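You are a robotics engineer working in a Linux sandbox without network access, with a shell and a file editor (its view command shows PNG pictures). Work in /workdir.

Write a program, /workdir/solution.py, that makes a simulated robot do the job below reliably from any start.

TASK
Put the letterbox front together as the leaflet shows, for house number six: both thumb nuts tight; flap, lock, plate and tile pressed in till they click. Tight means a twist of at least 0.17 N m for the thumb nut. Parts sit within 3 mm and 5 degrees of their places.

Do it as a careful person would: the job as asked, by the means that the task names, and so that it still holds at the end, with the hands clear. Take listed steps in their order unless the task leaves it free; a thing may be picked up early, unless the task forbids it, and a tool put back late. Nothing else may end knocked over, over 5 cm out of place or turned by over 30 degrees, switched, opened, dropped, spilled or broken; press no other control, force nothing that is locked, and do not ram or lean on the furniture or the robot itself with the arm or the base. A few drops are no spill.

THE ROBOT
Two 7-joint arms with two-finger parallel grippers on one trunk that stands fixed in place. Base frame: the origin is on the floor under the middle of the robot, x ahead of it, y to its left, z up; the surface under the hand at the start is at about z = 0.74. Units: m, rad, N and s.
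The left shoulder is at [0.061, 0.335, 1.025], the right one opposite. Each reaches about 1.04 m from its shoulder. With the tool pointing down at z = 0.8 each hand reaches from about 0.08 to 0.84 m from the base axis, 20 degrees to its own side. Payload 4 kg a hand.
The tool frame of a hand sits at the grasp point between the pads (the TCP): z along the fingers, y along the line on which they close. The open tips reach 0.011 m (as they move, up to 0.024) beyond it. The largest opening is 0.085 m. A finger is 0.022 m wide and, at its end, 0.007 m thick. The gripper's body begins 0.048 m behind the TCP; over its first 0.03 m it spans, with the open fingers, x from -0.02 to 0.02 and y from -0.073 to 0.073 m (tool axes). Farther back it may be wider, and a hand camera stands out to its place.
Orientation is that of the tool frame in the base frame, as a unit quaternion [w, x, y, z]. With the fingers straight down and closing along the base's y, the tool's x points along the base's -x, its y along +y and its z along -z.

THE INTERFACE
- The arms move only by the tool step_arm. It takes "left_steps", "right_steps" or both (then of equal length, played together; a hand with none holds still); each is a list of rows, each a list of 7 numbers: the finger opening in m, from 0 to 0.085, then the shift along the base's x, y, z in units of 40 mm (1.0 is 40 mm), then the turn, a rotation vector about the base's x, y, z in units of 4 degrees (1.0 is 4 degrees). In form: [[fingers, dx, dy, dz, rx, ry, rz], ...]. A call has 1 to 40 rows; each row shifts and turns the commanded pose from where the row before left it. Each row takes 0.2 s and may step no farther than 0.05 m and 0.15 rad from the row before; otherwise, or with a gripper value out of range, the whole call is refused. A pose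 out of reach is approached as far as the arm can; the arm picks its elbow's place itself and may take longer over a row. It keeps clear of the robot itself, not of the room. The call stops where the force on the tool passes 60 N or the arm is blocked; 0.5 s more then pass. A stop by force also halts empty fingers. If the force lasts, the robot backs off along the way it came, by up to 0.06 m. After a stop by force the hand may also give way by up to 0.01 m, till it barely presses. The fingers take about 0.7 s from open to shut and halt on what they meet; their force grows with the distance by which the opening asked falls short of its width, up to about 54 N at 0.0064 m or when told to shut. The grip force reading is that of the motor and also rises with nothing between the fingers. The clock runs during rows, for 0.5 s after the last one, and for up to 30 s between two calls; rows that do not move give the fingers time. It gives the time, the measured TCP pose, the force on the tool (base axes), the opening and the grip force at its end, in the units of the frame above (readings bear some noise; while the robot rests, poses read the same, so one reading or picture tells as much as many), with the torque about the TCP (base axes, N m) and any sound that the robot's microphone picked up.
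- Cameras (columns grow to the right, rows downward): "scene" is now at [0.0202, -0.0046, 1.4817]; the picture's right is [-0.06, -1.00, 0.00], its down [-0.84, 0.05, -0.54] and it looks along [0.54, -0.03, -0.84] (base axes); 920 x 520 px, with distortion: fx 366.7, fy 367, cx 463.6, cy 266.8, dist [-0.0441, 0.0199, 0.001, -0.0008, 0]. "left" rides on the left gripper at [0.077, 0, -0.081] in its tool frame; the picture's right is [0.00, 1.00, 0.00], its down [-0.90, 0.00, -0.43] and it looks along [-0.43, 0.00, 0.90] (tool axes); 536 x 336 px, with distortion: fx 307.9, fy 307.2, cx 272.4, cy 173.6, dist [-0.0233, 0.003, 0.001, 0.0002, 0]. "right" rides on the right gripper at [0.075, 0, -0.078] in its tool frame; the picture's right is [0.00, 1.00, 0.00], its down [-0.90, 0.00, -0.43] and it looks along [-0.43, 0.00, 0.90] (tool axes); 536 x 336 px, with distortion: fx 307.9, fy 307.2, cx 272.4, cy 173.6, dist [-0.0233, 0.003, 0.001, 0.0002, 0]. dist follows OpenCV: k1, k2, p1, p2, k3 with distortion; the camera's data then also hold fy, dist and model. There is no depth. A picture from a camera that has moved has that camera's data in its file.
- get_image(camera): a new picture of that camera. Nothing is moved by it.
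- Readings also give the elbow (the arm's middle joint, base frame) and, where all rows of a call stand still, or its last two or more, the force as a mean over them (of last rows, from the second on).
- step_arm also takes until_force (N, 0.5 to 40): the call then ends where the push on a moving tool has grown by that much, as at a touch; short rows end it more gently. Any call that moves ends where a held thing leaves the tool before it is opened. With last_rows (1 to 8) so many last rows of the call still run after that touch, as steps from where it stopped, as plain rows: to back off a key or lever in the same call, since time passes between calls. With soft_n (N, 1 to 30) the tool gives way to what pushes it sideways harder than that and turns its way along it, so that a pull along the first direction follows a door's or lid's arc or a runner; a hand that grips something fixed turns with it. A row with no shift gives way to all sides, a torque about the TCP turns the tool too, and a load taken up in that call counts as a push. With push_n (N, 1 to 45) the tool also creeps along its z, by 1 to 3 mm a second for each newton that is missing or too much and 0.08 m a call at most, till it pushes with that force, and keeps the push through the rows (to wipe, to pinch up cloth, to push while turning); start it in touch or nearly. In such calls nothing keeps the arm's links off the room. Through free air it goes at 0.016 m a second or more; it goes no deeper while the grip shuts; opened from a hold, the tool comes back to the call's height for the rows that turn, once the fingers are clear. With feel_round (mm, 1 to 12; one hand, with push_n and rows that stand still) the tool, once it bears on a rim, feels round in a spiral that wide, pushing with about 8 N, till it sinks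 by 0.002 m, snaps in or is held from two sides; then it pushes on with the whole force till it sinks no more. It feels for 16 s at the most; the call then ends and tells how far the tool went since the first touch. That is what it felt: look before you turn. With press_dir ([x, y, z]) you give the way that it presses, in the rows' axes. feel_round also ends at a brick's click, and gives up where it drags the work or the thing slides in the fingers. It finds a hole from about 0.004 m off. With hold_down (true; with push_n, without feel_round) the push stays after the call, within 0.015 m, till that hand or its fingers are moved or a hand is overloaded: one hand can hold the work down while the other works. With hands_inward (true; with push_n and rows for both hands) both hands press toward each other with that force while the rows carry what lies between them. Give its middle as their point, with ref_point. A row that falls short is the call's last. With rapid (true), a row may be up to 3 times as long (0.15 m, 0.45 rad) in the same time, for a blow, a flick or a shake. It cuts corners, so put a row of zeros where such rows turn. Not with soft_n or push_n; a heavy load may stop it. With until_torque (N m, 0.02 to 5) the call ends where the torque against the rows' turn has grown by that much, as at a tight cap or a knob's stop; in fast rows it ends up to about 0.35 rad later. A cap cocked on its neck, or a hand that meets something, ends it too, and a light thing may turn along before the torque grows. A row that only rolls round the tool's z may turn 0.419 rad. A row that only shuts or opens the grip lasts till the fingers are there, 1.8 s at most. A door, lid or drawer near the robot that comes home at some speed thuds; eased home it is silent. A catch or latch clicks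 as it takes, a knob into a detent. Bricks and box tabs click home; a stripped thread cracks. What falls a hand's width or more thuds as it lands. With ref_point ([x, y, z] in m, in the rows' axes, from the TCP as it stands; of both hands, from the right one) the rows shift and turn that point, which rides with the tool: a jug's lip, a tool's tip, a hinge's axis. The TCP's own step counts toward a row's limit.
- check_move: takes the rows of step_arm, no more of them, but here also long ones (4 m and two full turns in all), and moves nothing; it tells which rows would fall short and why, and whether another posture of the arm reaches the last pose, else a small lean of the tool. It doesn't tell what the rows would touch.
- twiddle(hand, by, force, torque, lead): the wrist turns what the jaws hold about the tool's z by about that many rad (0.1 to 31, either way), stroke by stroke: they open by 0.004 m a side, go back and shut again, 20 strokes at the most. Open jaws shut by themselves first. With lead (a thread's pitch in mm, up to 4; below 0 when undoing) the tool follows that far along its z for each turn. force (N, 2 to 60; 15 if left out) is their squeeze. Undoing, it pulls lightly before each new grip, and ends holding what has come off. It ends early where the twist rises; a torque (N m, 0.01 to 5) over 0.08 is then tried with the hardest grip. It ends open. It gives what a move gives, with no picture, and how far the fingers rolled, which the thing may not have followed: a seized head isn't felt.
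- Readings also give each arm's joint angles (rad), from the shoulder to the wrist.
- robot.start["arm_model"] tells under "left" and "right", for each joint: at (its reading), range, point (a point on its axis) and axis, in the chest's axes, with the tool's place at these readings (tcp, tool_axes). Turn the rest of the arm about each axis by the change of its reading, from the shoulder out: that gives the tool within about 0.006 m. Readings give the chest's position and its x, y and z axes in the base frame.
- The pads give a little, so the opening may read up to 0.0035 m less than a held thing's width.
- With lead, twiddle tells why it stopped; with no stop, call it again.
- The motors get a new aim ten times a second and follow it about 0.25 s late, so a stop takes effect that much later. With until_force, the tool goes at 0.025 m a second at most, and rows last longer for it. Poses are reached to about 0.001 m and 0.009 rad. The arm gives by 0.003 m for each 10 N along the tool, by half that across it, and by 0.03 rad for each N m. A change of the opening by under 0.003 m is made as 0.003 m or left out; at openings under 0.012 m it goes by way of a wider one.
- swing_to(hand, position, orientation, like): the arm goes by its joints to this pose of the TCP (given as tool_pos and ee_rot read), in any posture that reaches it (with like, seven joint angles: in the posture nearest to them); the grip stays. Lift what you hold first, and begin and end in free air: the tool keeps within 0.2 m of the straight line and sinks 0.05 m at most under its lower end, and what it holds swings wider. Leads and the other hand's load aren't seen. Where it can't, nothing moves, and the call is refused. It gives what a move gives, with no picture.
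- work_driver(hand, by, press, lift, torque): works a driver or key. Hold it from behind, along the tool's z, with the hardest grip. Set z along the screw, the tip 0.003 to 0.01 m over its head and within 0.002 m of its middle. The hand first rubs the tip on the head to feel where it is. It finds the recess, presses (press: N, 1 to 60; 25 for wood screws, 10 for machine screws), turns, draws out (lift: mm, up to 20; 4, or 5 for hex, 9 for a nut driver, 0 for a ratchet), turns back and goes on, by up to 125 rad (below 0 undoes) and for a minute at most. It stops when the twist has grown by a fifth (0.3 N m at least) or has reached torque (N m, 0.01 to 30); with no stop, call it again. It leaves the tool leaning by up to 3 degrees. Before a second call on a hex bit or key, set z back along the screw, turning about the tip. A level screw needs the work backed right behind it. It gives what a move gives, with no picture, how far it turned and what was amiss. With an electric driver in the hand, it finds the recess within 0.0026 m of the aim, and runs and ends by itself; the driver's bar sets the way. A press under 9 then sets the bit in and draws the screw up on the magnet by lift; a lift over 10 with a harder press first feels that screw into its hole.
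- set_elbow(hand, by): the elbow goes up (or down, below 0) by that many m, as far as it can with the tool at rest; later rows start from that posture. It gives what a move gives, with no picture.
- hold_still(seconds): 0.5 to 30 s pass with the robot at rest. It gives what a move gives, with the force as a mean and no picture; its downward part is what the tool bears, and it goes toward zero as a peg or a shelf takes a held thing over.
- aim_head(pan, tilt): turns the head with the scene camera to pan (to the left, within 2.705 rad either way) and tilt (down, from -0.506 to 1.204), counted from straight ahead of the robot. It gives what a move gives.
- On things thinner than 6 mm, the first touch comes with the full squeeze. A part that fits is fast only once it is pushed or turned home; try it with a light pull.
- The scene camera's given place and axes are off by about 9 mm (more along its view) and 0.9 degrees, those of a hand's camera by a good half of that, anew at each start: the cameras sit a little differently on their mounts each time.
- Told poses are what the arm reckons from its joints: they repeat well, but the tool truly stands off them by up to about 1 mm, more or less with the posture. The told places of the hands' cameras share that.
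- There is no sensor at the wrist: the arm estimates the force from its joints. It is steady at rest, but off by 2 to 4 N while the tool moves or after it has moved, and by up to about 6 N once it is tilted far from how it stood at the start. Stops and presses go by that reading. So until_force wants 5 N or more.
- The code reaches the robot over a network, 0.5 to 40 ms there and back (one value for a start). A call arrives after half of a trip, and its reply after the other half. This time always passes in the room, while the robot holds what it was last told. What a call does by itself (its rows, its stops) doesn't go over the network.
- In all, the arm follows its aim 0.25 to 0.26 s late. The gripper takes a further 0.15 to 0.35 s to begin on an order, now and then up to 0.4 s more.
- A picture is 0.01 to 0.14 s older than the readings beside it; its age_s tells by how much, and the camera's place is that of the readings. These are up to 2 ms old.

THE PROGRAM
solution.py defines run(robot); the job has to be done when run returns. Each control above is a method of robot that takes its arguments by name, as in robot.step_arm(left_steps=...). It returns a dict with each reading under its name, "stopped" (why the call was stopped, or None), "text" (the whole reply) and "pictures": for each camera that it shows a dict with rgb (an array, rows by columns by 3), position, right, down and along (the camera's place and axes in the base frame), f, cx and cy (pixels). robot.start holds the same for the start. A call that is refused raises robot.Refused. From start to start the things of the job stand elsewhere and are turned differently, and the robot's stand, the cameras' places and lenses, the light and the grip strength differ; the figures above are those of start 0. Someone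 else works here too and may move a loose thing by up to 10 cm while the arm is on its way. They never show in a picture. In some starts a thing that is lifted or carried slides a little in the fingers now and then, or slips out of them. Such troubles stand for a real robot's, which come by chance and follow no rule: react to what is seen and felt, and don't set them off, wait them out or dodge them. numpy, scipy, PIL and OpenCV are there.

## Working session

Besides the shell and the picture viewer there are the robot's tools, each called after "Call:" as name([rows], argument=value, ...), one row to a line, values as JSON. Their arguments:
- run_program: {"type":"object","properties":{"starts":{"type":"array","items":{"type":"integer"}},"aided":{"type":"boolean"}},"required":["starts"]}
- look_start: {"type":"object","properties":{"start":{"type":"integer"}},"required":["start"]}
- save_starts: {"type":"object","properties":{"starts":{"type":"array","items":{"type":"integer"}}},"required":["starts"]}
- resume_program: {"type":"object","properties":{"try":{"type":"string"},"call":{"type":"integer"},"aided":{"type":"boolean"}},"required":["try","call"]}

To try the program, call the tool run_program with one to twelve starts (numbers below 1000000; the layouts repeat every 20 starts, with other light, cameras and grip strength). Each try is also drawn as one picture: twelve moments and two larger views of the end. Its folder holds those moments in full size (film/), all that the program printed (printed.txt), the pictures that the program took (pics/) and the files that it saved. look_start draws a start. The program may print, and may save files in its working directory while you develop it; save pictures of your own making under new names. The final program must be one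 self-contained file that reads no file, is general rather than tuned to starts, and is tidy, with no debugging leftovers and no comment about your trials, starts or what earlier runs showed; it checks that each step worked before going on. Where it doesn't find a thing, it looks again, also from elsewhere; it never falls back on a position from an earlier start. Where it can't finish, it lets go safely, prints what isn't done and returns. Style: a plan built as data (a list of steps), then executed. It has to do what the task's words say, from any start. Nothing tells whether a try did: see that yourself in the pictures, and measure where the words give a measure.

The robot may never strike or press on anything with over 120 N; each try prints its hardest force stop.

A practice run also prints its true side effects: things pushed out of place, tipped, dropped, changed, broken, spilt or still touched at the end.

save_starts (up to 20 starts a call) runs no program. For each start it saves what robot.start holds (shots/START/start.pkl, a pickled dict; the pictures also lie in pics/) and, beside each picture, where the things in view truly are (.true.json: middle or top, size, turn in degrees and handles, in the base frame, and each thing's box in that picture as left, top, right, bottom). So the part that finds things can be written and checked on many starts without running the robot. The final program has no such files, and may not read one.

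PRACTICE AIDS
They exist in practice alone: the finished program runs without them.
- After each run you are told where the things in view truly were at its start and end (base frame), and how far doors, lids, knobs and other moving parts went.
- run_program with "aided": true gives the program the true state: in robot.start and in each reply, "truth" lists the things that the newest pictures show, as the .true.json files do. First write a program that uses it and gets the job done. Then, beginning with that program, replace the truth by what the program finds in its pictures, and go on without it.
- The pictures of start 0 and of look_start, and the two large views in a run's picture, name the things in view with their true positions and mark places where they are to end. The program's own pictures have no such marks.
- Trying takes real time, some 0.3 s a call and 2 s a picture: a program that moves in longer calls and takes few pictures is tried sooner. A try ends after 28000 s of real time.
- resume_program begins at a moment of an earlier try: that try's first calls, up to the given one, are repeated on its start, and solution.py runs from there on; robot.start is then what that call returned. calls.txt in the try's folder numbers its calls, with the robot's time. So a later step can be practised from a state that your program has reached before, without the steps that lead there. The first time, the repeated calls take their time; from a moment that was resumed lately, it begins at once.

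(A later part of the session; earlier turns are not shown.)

```bash
cd /workdir && cat src/a_geom.py src/b_shapes.py src/c_vision.py
```

```text
import copy
import itertools
from dataclasses import dataclass, field

import cv2
import numpy as np
from numpy.linalg import inv, norm
from scipy.spatial import cKDTree
from scipy.spatial.transform import Rotation

TABLE = 740.0
HANDS = ("left", "right")


# ---------------------------------------------------------------- poses

def pose(shift=(0, 0, 0), turn=(0, 0, 0)):
    """A 4 x 4 pose from a shift and a rotation vector."""
    out = np.eye(4)
    out[:3, :3] = cv2.Rodrigues(np.radians(np.asarray(turn, float)))[0]
    out[:3, 3] = shift
    return out


def flat(x=0.0, y=0.0, z=0.0, yaw=0.0):
    return pose((x, y, z), (0, 0, yaw))


def raised(at, height):
    return flat(z=height) @ at


def apply(at, points):
    return np.asarray(points, float) @ at[:3, :3].T + at[:3, 3]


def turn_of(at):
    return np.degrees(Rotation.from_matrix(at[:3, :3]).as_rotvec())


def yaw_of(at):
    """The heading of a pose, read from its y axis so that a lean about y leaves it alone."""
    return np.degrees(np.arctan2(-at[0, 1], at[1, 1]))


def tilt_of(at):
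    return np.degrees(np.arccos(np.clip(at[2, 2], -1, 1)))


def apart(one, two):
    """The distance and the angle between two poses."""
    return norm(one[:3, 3] - two[:3, 3]), norm(turn_of(one @ inv(two)))


def wrap(angle, period=360.0):
    return (angle + period / 2) % period - period / 2


def unit(vectors):
    return vectors / np.maximum(norm(vectors, axis=-1, keepdims=True), 1e-9)


def span(half, step):
    return np.arange(-int(half / step), int(half / step) + 1) * float(step)


DOWN = pose(turn=(0, 180, 0))


# ---------------------------------------------------------------- the shapes of the parts

def line(start, end, step=4.0):
    """Points along an edge, each with the edge's direction."""
    start, end = np.array(start, float), np.array(end, float)
    length = norm(end - start)
    along = np.linspace(1.5, length - 1.5, max(2, int(length / step)))
    way = (end - start) / length
    return np.hstack([start + along[:, None] * way, np.tile(way, (len(along), 1))])


def rect(x, y, length, width, z, step=4.0):
    corners = [(x + i * length / 2, y + j * width / 2, z) for i, j in ((-1, -1), (1, -1), (1, 1), (-1, 1))]
    return [line(corners[i - 1], corners[i], step) for i in range(4)]


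def ring(x, y, across, z, count=24):
    angle = np.arange(count) * 2 * np.pi / count
    cos, sin, nil = np.cos(angle), np.sin(angle), np.zeros(count)
    return [np.c_[x + across / 2 * cos, y + across / 2 * sin, z + nil, -sin, cos, nil]]


def box(x, y, length, width, low, high):
    return [(x - length / 2, y - width / 2, low), (x + length / 2, y + width / 2, high)]


def turned(*profile):
    """Points all over a convex body that is round about z; `profile` lists diameters with their heights."""
    return np.vstack([ring(0, 0, across, z, 48)[0][:, :3] for across, z in profile])


def block_edges(length, width, height, step):
    uprights = [line((i * length / 2, j * width / 2, 0), (i * length / 2, j * width / 2, height), step)
                for i in (-1, 1) for j in (-1, 1)]
    return rect(0, 0, length, width, height, step) + rect(0, 0, length, width, 0, step) + uprights


@dataclass
class Shape:
    """A thing in its own frame: x along it, y up the leaflet's picture, z = 0 at its underside."""
    edges: list = field(default_factory=list)
    bodies: list = field(default_factory=list)  # convex bodies that show only their outline
    boxes: list = field(default_factory=list)
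    posts: list = field(default_factory=list)   # upright cylinders: x, y, diameter, low, high
    faint: list = field(default_factory=list)   # edges that only disturb their neighbours


STUDS = [(-86, -12, 5, 8, 26), (86, -12, 5, 8, 26)]
LOCK = [turned((22.5, 16.5), (22.5, 27.3), (21.5, 28.5), (19, 29)), turned((11, 0), (14.5, 0.8), (16, 2.5), (16, 16.5))]
LOCK_LIES = pose((0, 0, 10.6), (0, -77, 0)) @ flat(z=-14.5)
SHAPES = {
    "frame": Shape(
        edges=rect(0, 0, 250, 182, 34) + rect(0, -22, 215.6, 103.6, 34) + rect(0, 58, 215.6, 31.6, 34),
        faint=rect(0, 0, 250, 182, 0) + rect(0, -22, 215.6, 103.6, 26) + rect(0, 58, 215.6, 31.6, 26)
        + rect(0, -22, 200, 88, 26) + rect(0, 58, 200, 16, 26),
        boxes=[box(0, -82.4, 250, 17.2, 0, 34), box(0, 36, 250, 12.4, 0, 34), box(0, 82.4, 250, 17.2, 0, 34),
               box(-116.4, 0, 17.2, 182, 0, 34), box(116.4, 0, 17.2, 182, 0, 34)]),
    "flap": Shape(
        edges=rect(0, 0, 214, 30, 7, 3) + rect(0, 0, 68.5, 12, 21, 2),
        faint=rect(0, 0, 214, 30, 0) + rect(0, 0, 70, 12, 7),
        boxes=[box(0, 0, 214, 30, 0, 7), box(0, 0, 68.5, 12, 7, 21)]),
    "hatch": Shape(
        edges=rect(0, 0, 214.6, 102.4, 8.7, 3) + ring(3, -20, 17, 8.7),
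        faint=rect(0, 0, 214, 102, 0) + rect(0, 42, 208, 12, 23),
        boxes=[box(0, 0, 214, 102, 0, 8.7), box(0, 42, 208, 12, 8, 23)],
        posts=STUDS),
    "panel": Shape(
        edges=rect(0, 0, 201.4, 55.4, 8) + ring(3, -8, 18.7, 8) + ring(-86, 0, 7.2, 8, 12) + ring(86, 0, 7.2, 8, 12)
        + rect(-41, 8, 50.8, 24.8, 8, 3) + rect(46, 0, 34.8, 44.8, 8, 3),
        faint=rect(0, 0, 202, 56, 0),
        boxes=[box(0, 0, 201.4, 55.4, 0, 8)]),
    "nut": Shape(bodies=[turned((24.3, 17.5), (21, 18.7), (12, 20))], posts=[(0, 0, 24, 0, 17)]),
    "lock": Shape(bodies=LOCK),
    "lying lock": Shape(bodies=[apply(LOCK_LIES, body) for body in LOCK]),
    "plate": Shape(edges=block_edges(50, 24, 15, 2), boxes=[box(0, 0, 50, 24, 0, 15)]),
    "tile": Shape(edges=block_edges(34, 44, 15, 2), boxes=[box(0, 0, 34, 44, 0, 15)]),
}


def tip_reach(width):
    """How far the finger tips stand beyond the TCP at an opening."""
    return np.sqrt(57.15 ** 2 - (width / 2 - 4.9) ** 2) - 32.9


def finger_shape(width):
    tip, inner = tip_reach(width), width / 2
    boxes = []
    for side in (-1, 1):
        boxes += [box(0, side * (inner + 3.7), 24, 9, tip - 40, tip + 1),
                  box(0, side * (inner + 9), 20, 16, tip - 45, tip - 5),
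                  box(0, side * (inner + 18), 40, 44, -70, tip - 34)]
    return Shape(edges=[], boxes=boxes)


# ---------------------------------------------------------------- pictures and fitting shapes to them

class View:
    """A picture with its camera. `fix` takes the camera's told pose to its true one."""

    def __init__(self, picture, fix=np.eye(4)):
        self.rgb = np.asarray(picture["rgb"], np.float32)
        self.tone = cv2.GaussianBlur(self.rgb * (110 / self.rgb.mean()), (0, 0), 0.6)
        self.told = np.eye(4)
        axes = np.array([picture["right"], picture["down"], picture["along"]]).T
        self.told[:3, :3] = Rotation.from_matrix(axes).as_matrix()
        self.told[:3, 3] = np.array(picture["position"]) * 1000
        self.camera = self.told @ fix
        self.focus = np.array([picture["f"], picture.get("fy", picture["f"])])
        self.middle = np.array([picture["cx"], picture["cy"]])
        self.lens = np.array(picture.get("dist", np.zeros(5)), float)
        self.tool = None
        self.fingers = []

    def by_hue(self):
        """This view without light and shade, in which shiny things show their outline."""
        out = copy.copy(self)
        logs = np.log(cv2.GaussianBlur(self.rgb / self.rgb.mean((0, 1)), (0, 0), 0.7) + 0.1)
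        out.tone = (200 * (logs - logs.mean(2, keepdims=True))).astype(np.float32)
        return out

    def pixels(self, local):
        """Where points, given in the camera's frame, show."""
        k1, k2, p1, p2, k3 = self.lens
        depth = np.maximum(local[..., 2], 1.0)
        x, y = np.clip(local[..., 0] / depth, -2, 2), np.clip(local[..., 1] / depth, -2, 2)
        square = x * x + y * y
        gain = 1 + square * (k1 + square * (k2 + square * k3))
        return np.stack([x * gain + 2 * p1 * x * y + p2 * (square + 2 * x * x),
                         y * gain + 2 * p2 * x * y + p1 * (square + 2 * y * y)], -1) * self.focus + self.middle

    def project(self, points):
        return self.pixels(apply(inv(self.camera), points))

    def inside(self, pixels, margin=4):
        rows, columns = self.rgb.shape[:2]
        return ((pixels >= margin) & (pixels < np.array([columns, rows]) - margin)).all(-1)

    def plane(self, image, at, half_x, half_y, step):
        """`image` as it lies in the x-y plane of a pose; rows run along y."""
        x, y = np.meshgrid(span(half_x, step), span(half_y, step))
        return sample(image, self.project(apply(at, np.stack([x, y, 0 * x], -1))))


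def sample(image, pixels, mode=cv2.INTER_LINEAR):
    pixels = pixels.astype(np.float32)
    return cv2.remap(image, pixels[..., 0], pixels[..., 1], mode)


def hidden(eye, points, shape, shrink):
    """Which points a shape hides from an eye, all in the shape's frame."""
    way = points - eye
    way = np.where(np.abs(way) < 1e-9, 1e-9, way)
    out = np.zeros(len(points), bool)
    for low, high in shape.boxes:
        one, two = (np.array(low) + shrink - eye) / way, (np.array(high) - shrink - eye) / way
        out |= np.maximum(np.minimum(one, two).max(1), 0) < np.minimum(np.maximum(one, two).min(1), 1)
    for x, y, across, low, high in shape.posts:
        one, two = (low + shrink - eye[2]) / way[:, 2], (high - shrink - eye[2]) / way[:, 2]
        first, last = np.maximum(np.minimum(one, two), 0), np.minimum(np.maximum(one, two), 1)
        to_axis = np.array([x, y]) - eye[:2]
        nearest = np.clip(way[:, :2] @ to_axis / (way[:, :2] ** 2).sum(1), first, last)
        out |= (first < last) & (norm(way[:, :2] * nearest[:, None] - to_axis, axis=1) < across / 2 - shrink)
    return out


def in_picture(view, local, points):
    """The pixels of edge points and the edges' directions there; `local` is the shape's pose in the camera."""
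    pixels = view.pixels(apply(local, points[:, :3]))
    return pixels, unit(view.pixels(apply(local, points[:, :3] + 0.2 * points[:, 3:])) - pixels)


def silhouette(view, local, bodies):
    """Edge points round the joint outline of convex bodies."""
    clouds = [view.pixels(apply(local, body)).astype(np.float32) for body in bodies]
    orders = [cv2.convexHull(cloud, returnPoints=False)[:, 0] for cloud in clouds]
    out = []
    for body, cloud, order in zip(bodies, clouds, orders):
        loop = np.r_[order, order[0]]
        length = np.r_[0, np.cumsum(norm(np.diff(cloud[loop], axis=0), axis=1))]
        before, here, after = (
            np.stack([np.interp(np.linspace(0, length[-1], 48, endpoint=False) + offset, length[:-1], axis,
                                period=max(length[-1], 1e-6)) for axis in body[order].T], 1) for offset in (-1, 0, 1))
        rest = [other[hull] for other, hull in zip(clouds, orders) if other is not cloud]
        free = [all(cv2.pointPolygonTest(hull, tuple(pixel), True) < -1.5 for hull in rest)
                for pixel in view.pixels(apply(local, here))]
        out.append(np.hstack([here, unit(after - before)])[free])
    return np.vstack(out)


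def outline(view, shape, at, others=()):
    """The edge points of a shape that a view shows clearly: not hidden, and not close beside another edge."""
    eye = apply(inv(at), view.camera[:3, 3])
    edges = list(shape.edges)
    if shape.bodies:
        edges.append(silhouette(view, inv(view.camera) @ at, shape.bodies))
    label = np.concatenate([np.full(len(edge), i) for i, edge in enumerate(edges + shape.faint)])
    points = np.vstack(edges + shape.faint)
    pixels, way = in_picture(view, inv(view.camera) @ at, points)
    seen = view.inside(pixels) & ~hidden(eye, points[:, :3], shape, 0.15)
    for other, other_at in list(others) + view.fingers:
        into = inv(other_at) @ at
        seen &= ~hidden(apply(into, eye), apply(into, points[:, :3]), other, -1.0 if other.edges else 0.0)
    points, pixels, way, label = points[seen], pixels[seen], way[seen], label[seen]
    gap = pixels[None] - pixels[:, None]
    across = np.abs(gap[..., 0] * way[:, None, 1] - gap[..., 1] * way[:, None, 0])
    beside = ((across > 0.6) & (across < 3.0) & (norm(gap, axis=2) < 7) & (np.abs(way @ way.T) > 0.97)
              & (label[None] != label[:, None]))
    return points[(label < len(edges)) & ~beside.any(1)]


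def find_edges(view, local, points, reach):
    """For each edge point the picture's edge within `reach` pixels: its place, its normal, whether there is one."""
    pixels, way = in_picture(view, local, points)
    normal = np.c_[-way[:, 1], way[:, 0]]
    steps = span(reach + 1.5, 0.5)
    across = pixels[:, None] + steps[None, :, None] * normal[:, None]
    profile = sum(sample(view.tone, across + k * way[:, None], cv2.INTER_CUBIC) for k in (-2, -1, 0, 1, 2)) / 5
    slope = norm(profile[:, 2:] - profile[:, :-2], axis=2)
    before, here, after = slope[:, :-2], slope[:, 1:-1], slope[:, 2:]
    merit = here * ((here > before) & (here >= after)) * np.exp(-0.5 * (steps[2:-2] / reach) ** 2)
    best = np.arange(len(points)), merit.argmax(1)
    bend = np.minimum(before[best] - 2 * here[best] + after[best], -1e-6)
    offset = steps[2:-2][best[1]] + np.clip(0.25 * (before[best] - after[best]) / bend, -0.5, 0.5)
    return pixels + offset[:, None] * normal, normal, merit[best] > 4


def adjust(sights, poses, spread, reaches, start=None):
    """Fits unknowns, each 0 +- its spread, so that edge points fall on the pictures' edges.

    `sights` lists (view, points); `poses(unknowns)` gives each sight's pose in its camera.
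    Returns the unknowns and, for each sight, the share of its points that fit.
    """
    spread = np.asarray(spread, float)
    values = np.zeros(len(spread)) if start is None else np.array(start, float)

    def misses(trial):
        return np.concatenate([((view.pixels(apply(local, points[:, :3])) - place) * normal).sum(1)
                               for (view, points), local, (place, normal, _) in zip(sights, poses(trial), found)])

    for reach in reaches:
        found = [find_edges(view, local, points, reach) for (view, points), local in zip(sights, poses(values))]
        usable = np.concatenate([edge[2] for edge in found])
        miss = misses(values)
        slopes = np.stack([(misses(values + 0.01 * axis) - miss) / 0.01 for axis in np.eye(len(spread))], 1)
        step = np.zeros(len(spread))
        for _ in range(5):
            weight = usable / (1 + ((miss + slopes @ step) / (reach / 4)) ** 2) ** 2
            step = -np.linalg.solve(slopes.T * weight @ slopes + np.diag(spread ** -2.0),
                                    slopes.T @ (weight * miss) + values / spread ** 2)
        values = values + step
    fits = usable & (np.abs(misses(values)) < 0.9)
    return values, [share.mean() for share in np.split(fits, np.cumsum([len(p) for _, p in sights])[:-1])]


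def search(view, points, at, grid, count):
    """The `count` likeliest, well separated poses among `at` shifted by grid[:3] and turned by grid[3]."""
    slope_x, slope_y = (cv2.Sobel(cv2.GaussianBlur(view.tone, (0, 0), 0.8), cv2.CV_32F, *order) / 8
                        for order in ((1, 0), (0, 1)))
    tensor = np.dstack([(slope_x ** 2).sum(2), 2 * (slope_x * slope_y).sum(2), (slope_y ** 2).sum(2)])
    points = points[::max(1, len(points) // 150)]
    shifts = np.array(list(itertools.product(*grid[:3])), float)
    to_camera = inv(view.camera)
    trials, merits = [], []
    for yaw in grid[3]:
        turned = at.copy()
        turned[:3, :3] = flat(yaw=yaw)[:3, :3] @ at[:3, :3]
        way = in_picture(view, to_camera @ turned, points)[1]
        pixels = view.pixels(apply(to_camera @ turned, points[:, :3]) + (shifts @ to_camera[:3, :3].T)[:, None])
        weights = np.c_[way[:, 1] ** 2, -way[:, 0] * way[:, 1], way[:, 0] ** 2]
        strength = np.sqrt(np.maximum((sample(tensor, pixels) * weights).sum(2), 0))
        merits.append((strength / (strength + 6)).mean(1))
        trials += [(shift, turned) for shift in shifts]
    best = []
    for index in np.argsort(-np.concatenate(merits))[:400]:
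        trial = pose(trials[index][0]) @ trials[index][1]
        if all(norm(apply(trial, points[:, :3]) - apply(other, points[:, :3]), axis=1).mean() > 3 for other in best):
            best.append(trial)
            if len(best) == count:
                break
    return best


def refine(view, shape, at, spread, others=(), reaches=(4, 3, 2, 2)):
    """A shape's pose near `at` and the share of its edges that fit; `spread` is per shift and turn, in its own axes."""
    points = outline(view, shape, at, others)
    if len(points) < 10:
        return at, 0.0
    local = inv(view.camera) @ at
    values, (share,) = adjust([(view, points)], lambda v: [local @ pose(v[:3], v[3:])], spread, reaches)
    return at @ pose(values[:3], values[3:]), share


def locate(view, shape, at, spread, radius, turn=0.0, heights=(0,), others=()):
    """As refine, but for a shape that may lie `radius` and `turn` away from `at`."""
    points = outline(view, shape, at, others)
    if len(points) < 10:
        return at, 0.0
    step = max(1.0, 2.2 * norm(at[:3, 3] - view.camera[:3, 3]) / view.focus[0])
    lever = norm(points[:, :2], axis=1).mean()
    grid = [span(radius, step), span(radius, step), heights, span(turn, min(5.0, np.degrees(1.5 * step / lever)))]
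    return max((refine(view, shape, trial, spread, others) for trial in search(view, points, at, grid, 4)),
               key=lambda result: result[1])


FREE = (4, 4, 4, 1, 1, 2)
LYING = (3, 3, 0.3, 0.05, 0.05, 3)


def calibrate(views, shape, seen_at):
    """The mounting error of a hand camera, from views of one shape that lies on the table."""
    sights = [(view, outline(view, shape, at)) for view, at in zip(views, seen_at)]
    locals_ = [inv(view.camera) @ at for view, at in zip(views, seen_at)]
    rough = flat(*np.mean([at[:2, 3] for at in seen_at], 0), TABLE, yaw_of(seen_at[0]))
    spread = np.array([5, 5, 12, 0.7, 0.7, 0.7, 20, 20, 0.3, 5])

    def poses(values):
        return [inv(view.told @ pose(values[:3], values[3:6])) @ rough @ flat(*values[6:]) for view in views]

    def misses(values):
        return np.concatenate([(apply(one, points[::8, :3]) - apply(two, points[::8, :3])).ravel()
                               for one, two, (_, points) in zip(poses(values), locals_, sights)])

    values = np.zeros(10)
    for _ in range(3):
        miss = misses(values)
        slopes = np.stack([(misses(values + 0.01 * axis) - miss) / 0.01 for axis in np.eye(10)], 1)
        values -= np.linalg.solve(slopes.T @ slopes / 25 + np.diag(spread ** -2.0),
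                                  slopes.T @ miss / 25 + values / spread ** 2)
    error = np.sqrt(3 * np.mean(misses(values) ** 2))
    return pose(values[:3], values[3:6]), rough @ flat(*values[6:]), error
```

```bash
cd /workdir && cat src/d_finder.py src/e_arm.py
```

```text
# ---------------------------------------------------------------- finding the parts from afar

AREA = flat(580, 60, TABLE), 460, 620   # the middle and the half sides of what the hands can get at


def ramp(values, start, full):
    return np.clip((values - start) / (full - start), 0, 1).astype(np.float32)


def average(image, boxes, yaw, step):
    """For each place in a picture of the table, its mean over the ground that boxes cover, turned about that place."""
    half = max(norm(np.abs(corners).max(0)[:2]) for corners in boxes)
    x, y = np.meshgrid(span(half, step), span(half, step))
    local = apply(flat(yaw=-yaw), np.stack([x, y, 0 * x], -1))[..., :2]
    mask = np.any([((local >= low[:2]) & (local <= high[:2])).all(-1) for low, high in boxes], 0)
    return np.maximum(cv2.filter2D(image, -1, np.float32(mask / mask.sum()), borderType=cv2.BORDER_CONSTANT), 0)


def fence(length, width, gap, thick=8):
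    """Boxes that run round a rectangle at a distance."""
    x, y = (length + thick) / 2 + gap, (width + thick) / 2 + gap
    return [box(i * x, j * y, 2 * x * abs(j) + thick, 2 * y * abs(i) + thick, 0, 0)
            for i, j in ((-1, 0), (1, 0), (0, -1), (0, 1))]


def cloud(shape, step=8.0):
    """Points all through a shape."""
    boxes = shape.boxes + [box(x, y, across, across, low, high) for x, y, across, low, high in shape.posts]
    grids = [np.stack(np.meshgrid(*(np.linspace(a, b, int((b - a) / step) + 2) for a, b in zip(low, high))), -1)
             for low, high in boxes]
    return np.vstack([grid.reshape(-1, 3) for grid in grids] + [body[::4] for body in shape.bodies])


@dataclass
class Patch:
    """How a thing shows from afar: one material on its face, another all round it."""
    material: str
    face: list
    ground: str
    around: list
    height: float
    period: float = 180.0


PATCHES = {
    "frame": Patch("pale", SHAPES["frame"].boxes, "wood", fence(250, 182, 22), 30, 360),
    "hatch": Patch("pale", [box(0, 0, 208, 96, 0, 0)], "wood", fence(214, 102, 10), 9),
    "panel": Patch("pale", [box(0, 0, 196, 50, 0, 0)], "wood", fence(202, 56, 8), 18),
    "flap": Patch("dark", [box(0, 0, 208, 26, 0, 0)], "wood", fence(214, 30, 6), 6),
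    "plate": Patch("blue", [box(0, 0, 48, 24, 0, 0)], "bare", fence(50, 24, 8), 9),
    "tile": Patch("speck", [box(0, 0, 34, 44, 0, 0)], "bare", fence(34, 44, 8), 9),
    "nut": Patch("speck", [box(0, 0, 20, 20, 0, 0)], "bare", fence(24, 24, 6), 11, 5),
    "lying lock": Patch("brass", [box(0, 0, 20, 16, 0, 0)], "bare", fence(28, 22, 6), 11),
}


class Overview:
    """A picture of the whole table, with a map for each material of how surely the pixels show it."""

    def __init__(self, view):
        self.view = view
        red, green, blue = np.moveaxis(np.log(cv2.GaussianBlur(view.rgb, (0, 0), 0.6) + 8), 2, 0)
        traits = np.dstack([(red + green + blue) / 3, red - green, green - blue])
        ahead = view.plane(traits, flat(500, 50, TABLE), 280, 380, 8).reshape(-1, 3)
        low, high = np.percentile(ahead[:, 1], (60, 90))
        wood = np.median(ahead[(ahead[:, 1] >= low) & (ahead[:, 1] <= high)], 0)
        light, redness, yellowness = np.moveaxis(traits - wood, 2, 0)
        pallor = -redness - yellowness
        sheen = cv2.medianBlur(np.uint8(np.clip(pallor, 0, 0.3) * 800), 41) / 800
        plain, speck = ramp(pallor, 0.12, 0.28), ramp(pallor - sheen, 0.08, 0.22)
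        coloured = ramp(yellowness - redness, 0.1, 0.24)

        self.maps = {"wood": 1 - np.maximum(plain, coloured), "bare": 1 - np.maximum((plain + speck) / 2, coloured),
                     "pale": plain * ramp(light, -0.05, 0.2), "dark": plain * ramp(light, 0.15, -0.05),
                     "speck": speck, "blue": ramp(pallor, 0.45, 0.7),
                     "brass": np.maximum(ramp(yellowness - np.abs(redness), 0.03, 0.12), 0.6 * speck)}
        top = np.uint8((np.abs(redness) < 0.05) & (np.abs(pallor) < 0.1) & (light > -0.3))
        _, labels, facts, _ = cv2.connectedComponentsWithStats(cv2.morphologyEx(top, cv2.MORPH_OPEN, np.ones((5, 5))))
        self.table = self.mask(np.argwhere((labels > 0) & (facts[labels, cv2.CC_STAT_AREA] > 3000))[:, ::-1])

    def mask(self, pixels):
        out = np.zeros(self.view.rgb.shape[:2], np.float32)
        return cv2.fillConvexPoly(out, cv2.convexHull(np.round(pixels).astype(np.int32)), 1.0)

    def level(self, image, height, step):
        middle, half_x, half_y = AREA
        return self.view.plane(image, raised(middle, height), half_x, half_y, step)

    def spot(self, name, step=3.0):
        """The pose on the table at which a thing matches best, and how well it does, from 0 to 1."""
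        patch, (middle, half_x, half_y) = PATCHES[name], AREA
        face, around = (self.level(self.maps[key], patch.height, step) for key in (patch.material, patch.ground))
        best = middle, 0.0
        for yaw in np.arange(0, patch.period, 5):
            sides = [average(around, [side], yaw, step) for side in patch.around]
            match = average(face, patch.face, yaw, step) * np.sqrt(np.prod(sides, 0))
            _, merit, _, (column, row) = cv2.minMaxLoc(match)
            if merit > best[1]:
                best = middle @ flat(span(half_x, step)[column], span(half_y, step)[row], 0, yaw), merit
        return best

    def blot(self, name, at):
        """Paints a thing that has been found over with bare table."""
        covered = cv2.dilate(self.mask(self.view.project(apply(at, cloud(SHAPES[name])))), np.ones((7, 7))) > 0
        for key, values in self.maps.items():
            values[covered] = key in ("wood", "bare")

    def clutter(self, step=10.0):
        """Points that may lie within the things not painted over. The tallest are leaflets, which lean back."""
        middle, half_x, half_y = AREA
        layers = [self.level(self.maps["wood"], height, step) < 0.1 for height in np.arange(0, 280, step)]
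        table = self.level(cv2.erode(self.table, np.ones((13, 13))), 0, step) > 0.5
        solid = np.logical_and.accumulate([table & layer for layer in layers])
        layer, row, column = np.nonzero(solid)
        points = apply(middle, np.c_[span(half_x, step)[column], span(half_y, step)[row], layer * step])
        points[:, :2] += unit(points[:, :2]) * (0.45 * step * layer * solid[-1, row, column])[:, None]
        return points


# ---------------------------------------------------------------- the arms

class Failed(Exception):
    """A step did not work."""


class Link:
    """The robot, its newest readings and the number of clicks that it has heard."""

    def __init__(self, robot):
        self.robot = robot
        self.readings = dict(robot.start)
        self.clicks = 0

    def call(self, control, **arguments):
        try:
            reply = getattr(self.robot, control)(**arguments)
        except self.robot.Refused as refusal:
            raise Failed(f"{control} was refused: {refusal}") from None
        self.readings.update(reply)
        self.clicks += any(line.startswith("heard") and ("snap" in line or "click" in line)
                           for line in reply["text"].splitlines())
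        return reply

    def picture(self, camera):
        return self.call("get_image", camera=camera)["pictures"][camera]


class Arm:
    HAND = 309.0    # from the wrist to the TCP
    EASY = 715.0    # the arm keeps some bend with the wrist this far from the shoulder

    def __init__(self, link, name):
        self.link, self.name = link, name
        self.side = 1 if name == "left" else -1
        self.shoulder = np.array([61.0, 335.0 * self.side, 1025.0])
        self.home = flat(300, 480 * self.side, 1080, -90 * self.side) @ DOWN
        self.opening = min(self.width, 85.0)
        self.mount = inv(self.tool) @ View(link.robot.start["pictures"][name]).told
        self.fix = None     # the mounting error of its camera
        self.aim = None     # where it was last told to go
        self.load = None

    def reading(self, what):
        return np.array(self.link.readings[f"{self.name}_{what}"], float)

    @property
    def tool(self):
        out = pose(self.reading("tool_pos") * 1000)
        out[:3, :3] = Rotation.from_quat(np.roll(self.reading("ee_rot"), -1)).as_matrix()
        return out

    @property
    def width(self):
        return float(self.reading("width")) * 1000

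    def look(self):
        view = View(self.link.picture(self.name), np.eye(4) if self.fix is None else self.fix)
        view.tool = view.told @ inv(self.mount)
        view.fingers = [(finger_shape(self.width), view.tool)]
        return view

    def bearing(self, at):
        return np.degrees(np.arctan2(*(at[:2, 3] - self.shoulder[:2])[::-1]))

    def winding(self, at):
        """How far the last joint is turned from its middle with the tool at a pose."""
        return wrap(yaw_of(at) - self.bearing(at) - 180)

    def stretch(self, at):
        return norm(apply(at, (0, 0, -self.HAND)) - self.shoulder)

    def eased(self, at, pivot):
        """A pose leant about a point toward the shoulder, just so far that the arm gets there easily."""
        axis = apply(flat(yaw=self.bearing(pose(pivot))), (0, -1, 0))
        for lean in range(0, 45, 2):
            out = pose(pivot, axis * lean) @ pose(-pivot) @ at
            if self.stretch(out) <= self.EASY:
                break
        return out

    def route(self, goals, step=35.0, sweep=7.5):
        """Poses, a row apart, through the goals; the wrist turns the way that keeps it off its stops."""
        here = self.tool
        if self.aim is not None and max(apart(self.aim, here)) > 3:
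            here = self.aim
        joint = -self.side * np.degrees(self.reading("joint angles")[6])
        winding = joint + wrap(self.winding(here) - joint)
        poses = [here]
        for goal in goals:
            spin = wrap(yaw_of(goal) - yaw_of(here))
            wound = winding + spin - (self.bearing(goal) - self.bearing(here))
            if abs(wound) > (195 if abs(spin) < 45 else 180):
                spin, wound = spin + wrap(wound) - wound, wrap(wound)
            upright = flat(yaw=-yaw_of(here)) @ here
            lean = turn_of(flat(yaw=-yaw_of(goal)) @ goal @ inv(upright))
            shift = goal[:3, 3] - here[:3, 3]
            count = int(np.ceil(max(norm(shift) / step, np.hypot(spin, norm(lean)) / sweep, 1e-6)))
            for part in np.arange(1, count + 1) / count:
                between = flat(yaw=yaw_of(here) + spin * part) @ pose(turn=lean * part) @ upright
                between[:3, 3] = here[:3, 3] + shift * part
                poses.append(between)
            here, winding = goal, wound
        return poses

    def row(self, shift=(0, 0, 0), turn=(0, 0, 0)):
        return [self.opening / 1000, *(float(v) / 40 for v in shift), *(float(v) / 4 for v in turn)]

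    def rows(self, poses):
        return [self.row(two[:3, 3] - one[:3, 3], turn_of(two @ inv(one))) for one, two in zip(poses, poses[1:])]

    def reaches(self, *goals):
        rows = self.rows(self.route(goals, 200, 45))
        return "fall short" not in self.link.call("check_move", **{self.name + "_steps": rows})["text"]

    def play(self, rows, **options):
        """Plays rows and tells why they were stopped, if they were."""
        for first in range(0, len(rows), 40):
            stopped = self.link.call("step_arm", **{self.name + "_steps": rows[first:first + 40]}, **options)["stopped"]
            if stopped:
                self.aim = None
                return stopped
        return None

    def move(self, *goals, step=35.0, **options):
        rows = self.rows(self.route(goals, step)) + [self.row()]
        self.aim = goals[-1]
        return self.play(rows, **options)

    def go(self, *goals, step=35.0):
        stopped = self.move(*goals, step=step)
        if stopped or max(apart(self.tool, goals[-1])) > 10:
            raise Failed(f"the {self.name} hand did not get there: {stopped or 'out of reach'}")

    def lift(self, height):
        self.go(raised(self.tool, height), step=15)

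    def lower(self, goal):
        """Goes gently to a pose, and tells whether it met something on the way."""
        return bool(self.move(goal, step=3, until_force=6))

    def settle(self, goal, lever=20.0):
        """Nudges the tool till what lies up to `lever` from it is where it should be."""
        self.aim = None
        for _ in range(3):
            shift, turn = goal[:3, 3] - self.tool[:3, 3], turn_of(goal @ inv(self.tool))
            if norm(shift[:2]) < 0.4 and abs(np.radians(turn[2])) * lever < 0.4 and abs(shift[2]) < 0.8:
                return
            self.play([self.row(0.6 * shift, 0.6 * turn), self.row()])

    def grip(self, opening):
        self.opening = float(np.clip(opening, 0, 85))
        self.play([self.row()])

    def use(self, control, **arguments):
        """Runs one of the robot's own routines with this hand."""
        self.aim = None
        return self.link.call(control, hand=self.name, **arguments)

    def swing_home(self):
        """Goes aside by the joints, into the posture with the elbow up."""
        bearing, winding = np.radians(self.bearing(self.home)), np.radians(self.winding(self.home))
        like = np.array([-self.side * bearing, 0.3, 0.0, 1.5, 0.0, 1.3, -self.side * winding])
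        quaternion = np.roll(Rotation.from_matrix(self.home[:3, :3]).as_quat(), 1)
        self.use("swing_to", position=(self.home[:3, 3] / 1000).tolist(), orientation=quaternion.tolist(),
                 like=like.tolist())
```

```bash
cd /workdir && cat src/f_parts.py src/g_bench.py
```

```text
# ---------------------------------------------------------------- how the parts are handled

def strokes(*paths):
    return np.vstack([line(one, two, 1.0)[:, :3] for path in paths for one, two in zip(path, path[1:])])


SIX = np.vstack([ring(0.3, -6.8, 15.6, 15)[0][:, :3], strokes([(-7.5, -4, 15), (-5.5, 6, 15), (0, 12.5, 15), (6, 16, 15)])])
MAIL = strokes([(-19.3, -7.5, 15), (-19.3, 7, 15), (-13.3, -2.5, 15), (-7.3, 7, 15), (-7.3, -7.5, 15)],
               [(5.6, 2.5, 15), (5.6, -7.5, 15)], [(11.5, 2.5, 15), (11.5, -7.5, 15)], [(18, 8, 15), (18, -7.5, 15)])
ANY_WAY = tuple(range(0, 360, 30))


@dataclass
class Part:
    width: float                # between the pads, which close along its y
    tips: tuple                 # where the finger tips hold it
    rim: float                  # how high over its seat it meets the rim of its hole
    sunk: float                 # it is in its hole when it stands no higher than this
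    top: float = 0.0            # where it is pressed
    spins: tuple = (0,)         # the turns that leave it as good as the same
    rest: float = 0.0           # how high over the table it waits
    marks: np.ndarray = None    # points that tell which way round it lies
    ink: float = -1.0           # whether they are lighter or darker than the rest of it


PARTS = {
    "flap": Part(12, (0, 0, 8), rim=8, sunk=4, top=21, spins=(0, 180)),
    "hatch": Part(12.5, (0, 42, 9.5), rim=8, sunk=2.5, marks=ring(3, -20, 9, 8.7)[0][:, :3]),
    "panel": Part(56, (0, 0, 1.5), rim=17, sunk=3, rest=12, marks=ring(3, -8, 10, 8)[0][:, :3]),
    "nut": Part(24.5, (0, 0, 2), rim=9, sunk=7.6, spins=ANY_WAY),
    "lock": Part(22.5, (0, 0, 19), rim=16.5, sunk=13, top=29, spins=ANY_WAY),
    "plate": Part(24, (0, 0, 5), rim=3.5, sunk=2.1, top=15, marks=MAIL, ink=1.0),
    "tile": Part(44, (0, 0, 5), rim=3.5, sunk=2.1, top=15, marks=SIX),
}


@dataclass(eq=False)
class Thing:
    """A part where it lies, or, in the hand, where it sits in the tool's frame."""
    kind: str
    at: np.ndarray
    lying: bool = False     # a lock on its side

    @property
    def shape_name(self):
        return "lying lock" if self.lying else self.kind

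    @property
    def shape(self):
        return SHAPES[self.shape_name]

    @property
    def own(self):
        """The pose of the frame in which it stands upright."""
        return self.at @ LOCK_LIES if self.lying else self.at


def pinch(tips, width, yaw=0.0, lean=0.0):
    """The tool's pose with the finger tips at a point; leant, with their lower corners at its height."""
    tips = np.add(tips, (0, 0, 11 * abs(np.sin(np.radians(lean)))))
    return flat(*tips, yaw) @ pose(turn=(0, lean, 0)) @ flat(z=tip_reach(width)) @ DOWN


def grips(thing):
    """The ways to take a thing: the tool's pose in its frame, each with a cost."""
    part = PARTS[thing.kind]
    if thing.lying:
        head, back = apply(LOCK_LIES, (0, 0, 22.5)), flat(z=tip_reach(part.width) - 4) @ DOWN
        return [(flat(*head, yaw) @ pose(turn=(0, lean, 0)) @ back, cost)
                for yaw, lean, cost in ((180, 45, 0), (180, 55, 0.3), (180, 35, 0.5), (0, -30, 2))]
    if len(part.spins) > 2:
        return [(pinch(part.tips, part.width, yaw), 0) for yaw in part.spins]
    return [(pinch(part.tips, part.width, yaw, lean), abs(lean) / 4) for yaw in (0, 180) for lean in (0, -8, 8, -16, 16)]


def contrast(view, kind, at):
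    """How much more the marks of a part show where they should than where they would with it turned round."""
    part, grey = PARTS[kind], np.log(view.tone.mean(2) + 5)
    here, there = (sample(grey, view.project(apply(at @ flat(yaw=yaw), part.marks))[None]).mean() for yaw in (0, 180))
    return part.ink * (here - there)


def keyway(view, lock):
    """By how much the keyway of an upright lock is turned from the y of a pose, and how dark it is."""
    face = np.log(view.plane(view.tone.mean(2), lock @ flat(z=29), 10, 10, 0.25) + 5).astype(np.float32)
    best = 0.0, 0.0
    for yaw in np.arange(-90, 90, 1.0):
        slot, sides = (average(face, [box(x, 0, 1.3, 8, 0, 0) for x in places], yaw, 0.25)[30:-30, 30:-30]
                       for places in ((0,), (-2.4, 2.4)))
        best = max(best, ((sides - slot).max(), yaw))
    return best[::-1]


def hand_balls(opening):
    """The hand and the wrist as balls in the tool's frame: x, y, z, radius."""
    tip, inner = tip_reach(opening), opening / 2
    pairs = [(6, inner + 4, tip - 6, 6), (-6, inner + 4, tip - 6, 6), (0, inner + 8, tip - 22, 12),
             (0, inner + 16, tip - 48, 20), (0, inner + 5, -65, 24), (70, 22, -88, 24), (52, 22, -150, 30)]
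    return np.array([(x, side * y, z, radius) for x, y, z, radius in pairs for side in (-1, 1)]
                    + [(0, 0, z, 46) for z in range(-110, -330, -40)], float)


# ---------------------------------------------------------------- the bench: what is where, and moving about it

class Bench:
    MARGIN = 20.0

    def __init__(self, robot):
        self.link = Link(robot)
        self.arms = [Arm(self.link, name) for name in HANDS]
        self.arm = None                 # the one at work; the others are parked
        self.frame = None
        self.fitted = {}                # the parts on the frame by their names, with their poses in it
        self.loose = []
        self.clutter = np.zeros((0, 3))

    def place_of(self, name):
        return self.frame if name == "frame" else self.frame @ self.fitted[name].at

    # ---- keeping clear

    def obstacles(self, but=None):
        things = [Thing("frame", self.frame)] + [thing for thing in self.loose if thing is not but]
        things += [Thing(thing.kind, self.place_of(name)) for name, thing in self.fitted.items()]
        return cKDTree(np.vstack([self.clutter] + [apply(thing.at, cloud(thing.shape)) for thing in things]))

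    def gaps(self, tree, poses, balls):
        """For each ball the least room that it has, up to the margin, with the tool at these poses."""
        middles = np.stack([apply(at, balls[:, :3]) for at in poses])
        room = np.minimum(tree.query(middles, distance_upper_bound=80)[0], middles[..., 2] - TABLE + 12)
        return np.minimum(room.min(0) - balls[:, 3], self.MARGIN)

    def effort(self, tree, arm, at, opening):
        """How awkward a pose of the tool is."""
        cramped = self.MARGIN - self.gaps(tree, [at], hand_balls(opening))
        stretch = arm.stretch(at)
        return ((max(0, abs(arm.winding(at)) - 90) / 45) ** 2 + (max(0, stretch - 690) / 20) ** 2 + stretch / 400
                + (cramped ** 2).sum() / 200 + 0.2 * (arm is not self.arm))

    def choose(self, options, limit=np.inf):
        """Of options (cost, arm, poses, ...) the cheapest whose poses are in reach, if there is one."""
        for option in sorted(options, key=lambda option: option[0])[:12]:
            if option[0] < limit and option[1].reaches(*option[2]):
                note("chose", option[1].name, option[0], [(round(option[1].winding(at)), round(option[1].stretch(at))) for at in option[2]])
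                return option
        return None

    def travel(self, goal):
        """Takes the hand at work to a pose by the lowest way that is clear."""
        arm, tree = self.arm, self.obstacles()
        balls = hand_balls(max(arm.opening, arm.width))
        if arm.load:
            points = apply(arm.load.at, cloud(arm.load.shape, 20))
            balls = np.vstack([balls, np.c_[points, np.zeros(len(points))]])
        ends = arm.tool, goal
        needed = self.gaps(tree, ends, balls) - 3
        levels = min(at[2, 3] for at in ends) + np.array([0, 20, 45, 75, 110, 150, 200, 260])
        ways = [[raised(at, max(0, level - at[2, 3])) for at in ends] + [goal] for level in levels]
        arm.go(*min(ways, key=lambda way: np.maximum(needed - self.gaps(tree, arm.route(way, 15), balls), 0).max()))

    def park(self):
        if self.arm:
            self.travel(self.arm.home)
            self.arm.swing_home()
        self.arm = None

    def work_with(self, arm):
        if arm is not self.arm:
            self.park()
            self.arm = arm

    def clear_view(self):
        """Lifts both hands from where they start and swings them aside."""
        for arm in self.arms:
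            arm.move(raised(arm.tool, max(0, 1100 - arm.tool[2, 3])))
        for arm in self.arms:
            arm.swing_home()

    # ---- looking

    def vantage(self, at, height, yaws, arms=None):
        """Takes a hand to where its camera looks down on a pose, and gives the picture."""
        tree, options = self.obstacles(), []
        for arm, yaw in itertools.product(arms or self.arms, yaws):
            goal = arm.eased(flat(*at[:3, 3], yaw_of(at) + yaw) @ flat(-35, 0, height) @ DOWN, at[:3, 3])
            options.append((self.effort(tree, arm, goal, 85) + tilt_of(goal @ DOWN) / 10
                            + abs(arm.winding(goal) - arm.winding(arm.tool)) / 360, arm, [goal]))
        choice = self.choose(options)
        if not choice:
            raise Failed("no hand can get over it")
        self.work_with(choice[1])
        self.arm.opening = 85.0
        self.travel(choice[2][0])
        return self.arm.look()

    def survey(self, kinds):
        """Finds the frame and the loose parts of these kinds with the head camera, and the frame exactly by hand."""
        self.park()
        self.link.call("aim_head", pan=0.0, tilt=0.95)
        overview = Overview(View(self.link.picture("scene")))
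        frame, merit = overview.spot("frame")
        if merit < 0.4:
            raise Failed("the frame is not to be seen")
        overview.blot("frame", frame)
        if self.fitted and abs(wrap(yaw_of(frame) - yaw_of(self.frame))) > 90:
            frame = frame @ flat(yaw=180)
        self.frame, self.loose = frame, []
        for kind in sorted(kinds, key=[name.split()[-1] for name in PATCHES].index):
            thing = Thing(kind, np.eye(4), kind == "lock")
            at, merit = overview.spot(thing.shape_name)
            note("spot", kind, at, merit)
            if merit > 0.4:
                thing.at = raised(at, PARTS[kind].rest)
                overview.blot(thing.shape_name, thing.at)
                self.loose.append(thing)
        self.clutter = overview.clutter()

        self.measure_frame()
        error = pose(self.frame[:3, 3] - frame[:3, 3])
        self.clutter = apply(error, self.clutter)
        for thing in self.loose:
            thing.at = error @ thing.at

    def measure_frame(self):
        """Measures the frame; a hand that has not done so yet learns from it how its camera sits."""
        for arm in self.arms[::-1]:
            if arm.fix is None:
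                self.learn_camera(arm)
        view = self.vantage(self.frame, 190, ANY_WAY)
        at, share = locate(view, SHAPES["frame"], self.frame, LYING, 36, 6)
        note("frame", at, share)
        if share < 0.45:
            raise Failed("the frame is not where the head camera saw it")
        self.frame = flat(*at[:2, 3], TABLE, yaw_of(at))

    def learn_camera(self, arm):
        self.work_with(arm)
        arm.opening = 85.0
        at, views, poses = self.frame, [], []
        for winding, height in ((90, 200), (90, 105), (-90, 105), (-90, 200)):
            yaw = arm.bearing(self.frame) + 180 + winding * arm.side
            self.travel(arm.eased(flat(*at[:2, 3], TABLE, yaw) @ flat(-25, 0, height) @ DOWN, at[:3, 3]))
            view = arm.look()
            at, _ = locate(view, SHAPES["frame"], flat(*at[:2, 3], TABLE, yaw_of(at)), FREE,
                           24 if views else 40, 2 if views else 6, span(12, 6))
            at, share = refine(view, SHAPES["frame"], at, FREE)
            note("calib", at, share)
            if share < 0.6:
                raise Failed("the frame is not where the head camera saw it")
            views.append(view)
            poses.append(at)
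        fix, at, error = calibrate(views, SHAPES["frame"], poses)
        note("fix", fix[:3, 3], turn_of(fix), at, error)
        if error > 2.5:
            raise Failed("the frame did not stay where it was")
        arm.fix, self.frame = fix, at

    def sight(self, view, thing, radius, turn):
        """Finds a thing in a hand camera's picture, near where it is thought to lie."""
        shiny = bool(thing.shape.bodies)
        yaws = (0, 90, 180, 270) if turn > 90 else (0,)
        at, share = max((locate(view.by_hue() if shiny else view, thing.shape, thing.at @ flat(yaw=yaw), LYING, radius,
                                0 if thing.kind == "nut" else turn / len(yaws)) for yaw in yaws),
                        key=lambda result: result[1])
        note("sight", thing.kind, at, share, radius)
        if share < 0.4:
            raise Failed(f"the {thing.kind} is not where it was")
        thing.at = at

    def inspect(self, kind):
        """Looks closely at a loose part of a kind, and tells how it lies."""
        thing = next((thing for thing in self.loose if thing.kind == kind), None)
        if thing is None:
            raise Failed(f"no {kind} is to be seen")
        long = np.ptp(cloud(thing.shape)[:, 0]) > 100
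        view = self.vantage(thing.at, 150 if long else 125, (0, 180) if long else ANY_WAY)
        turns = {"lock": 180, "plate": 15, "tile": 15}
        self.sight(view, thing, 24, turns.get(kind, 6))
        if PARTS[kind].marks is not None:
            note("contrast", contrast(view, kind, thing.at))
            if contrast(view, kind, thing.at) < 0:
                thing.at = thing.at @ flat(yaw=180)
            self.sight(view, thing, 2, 1)
        return thing
```

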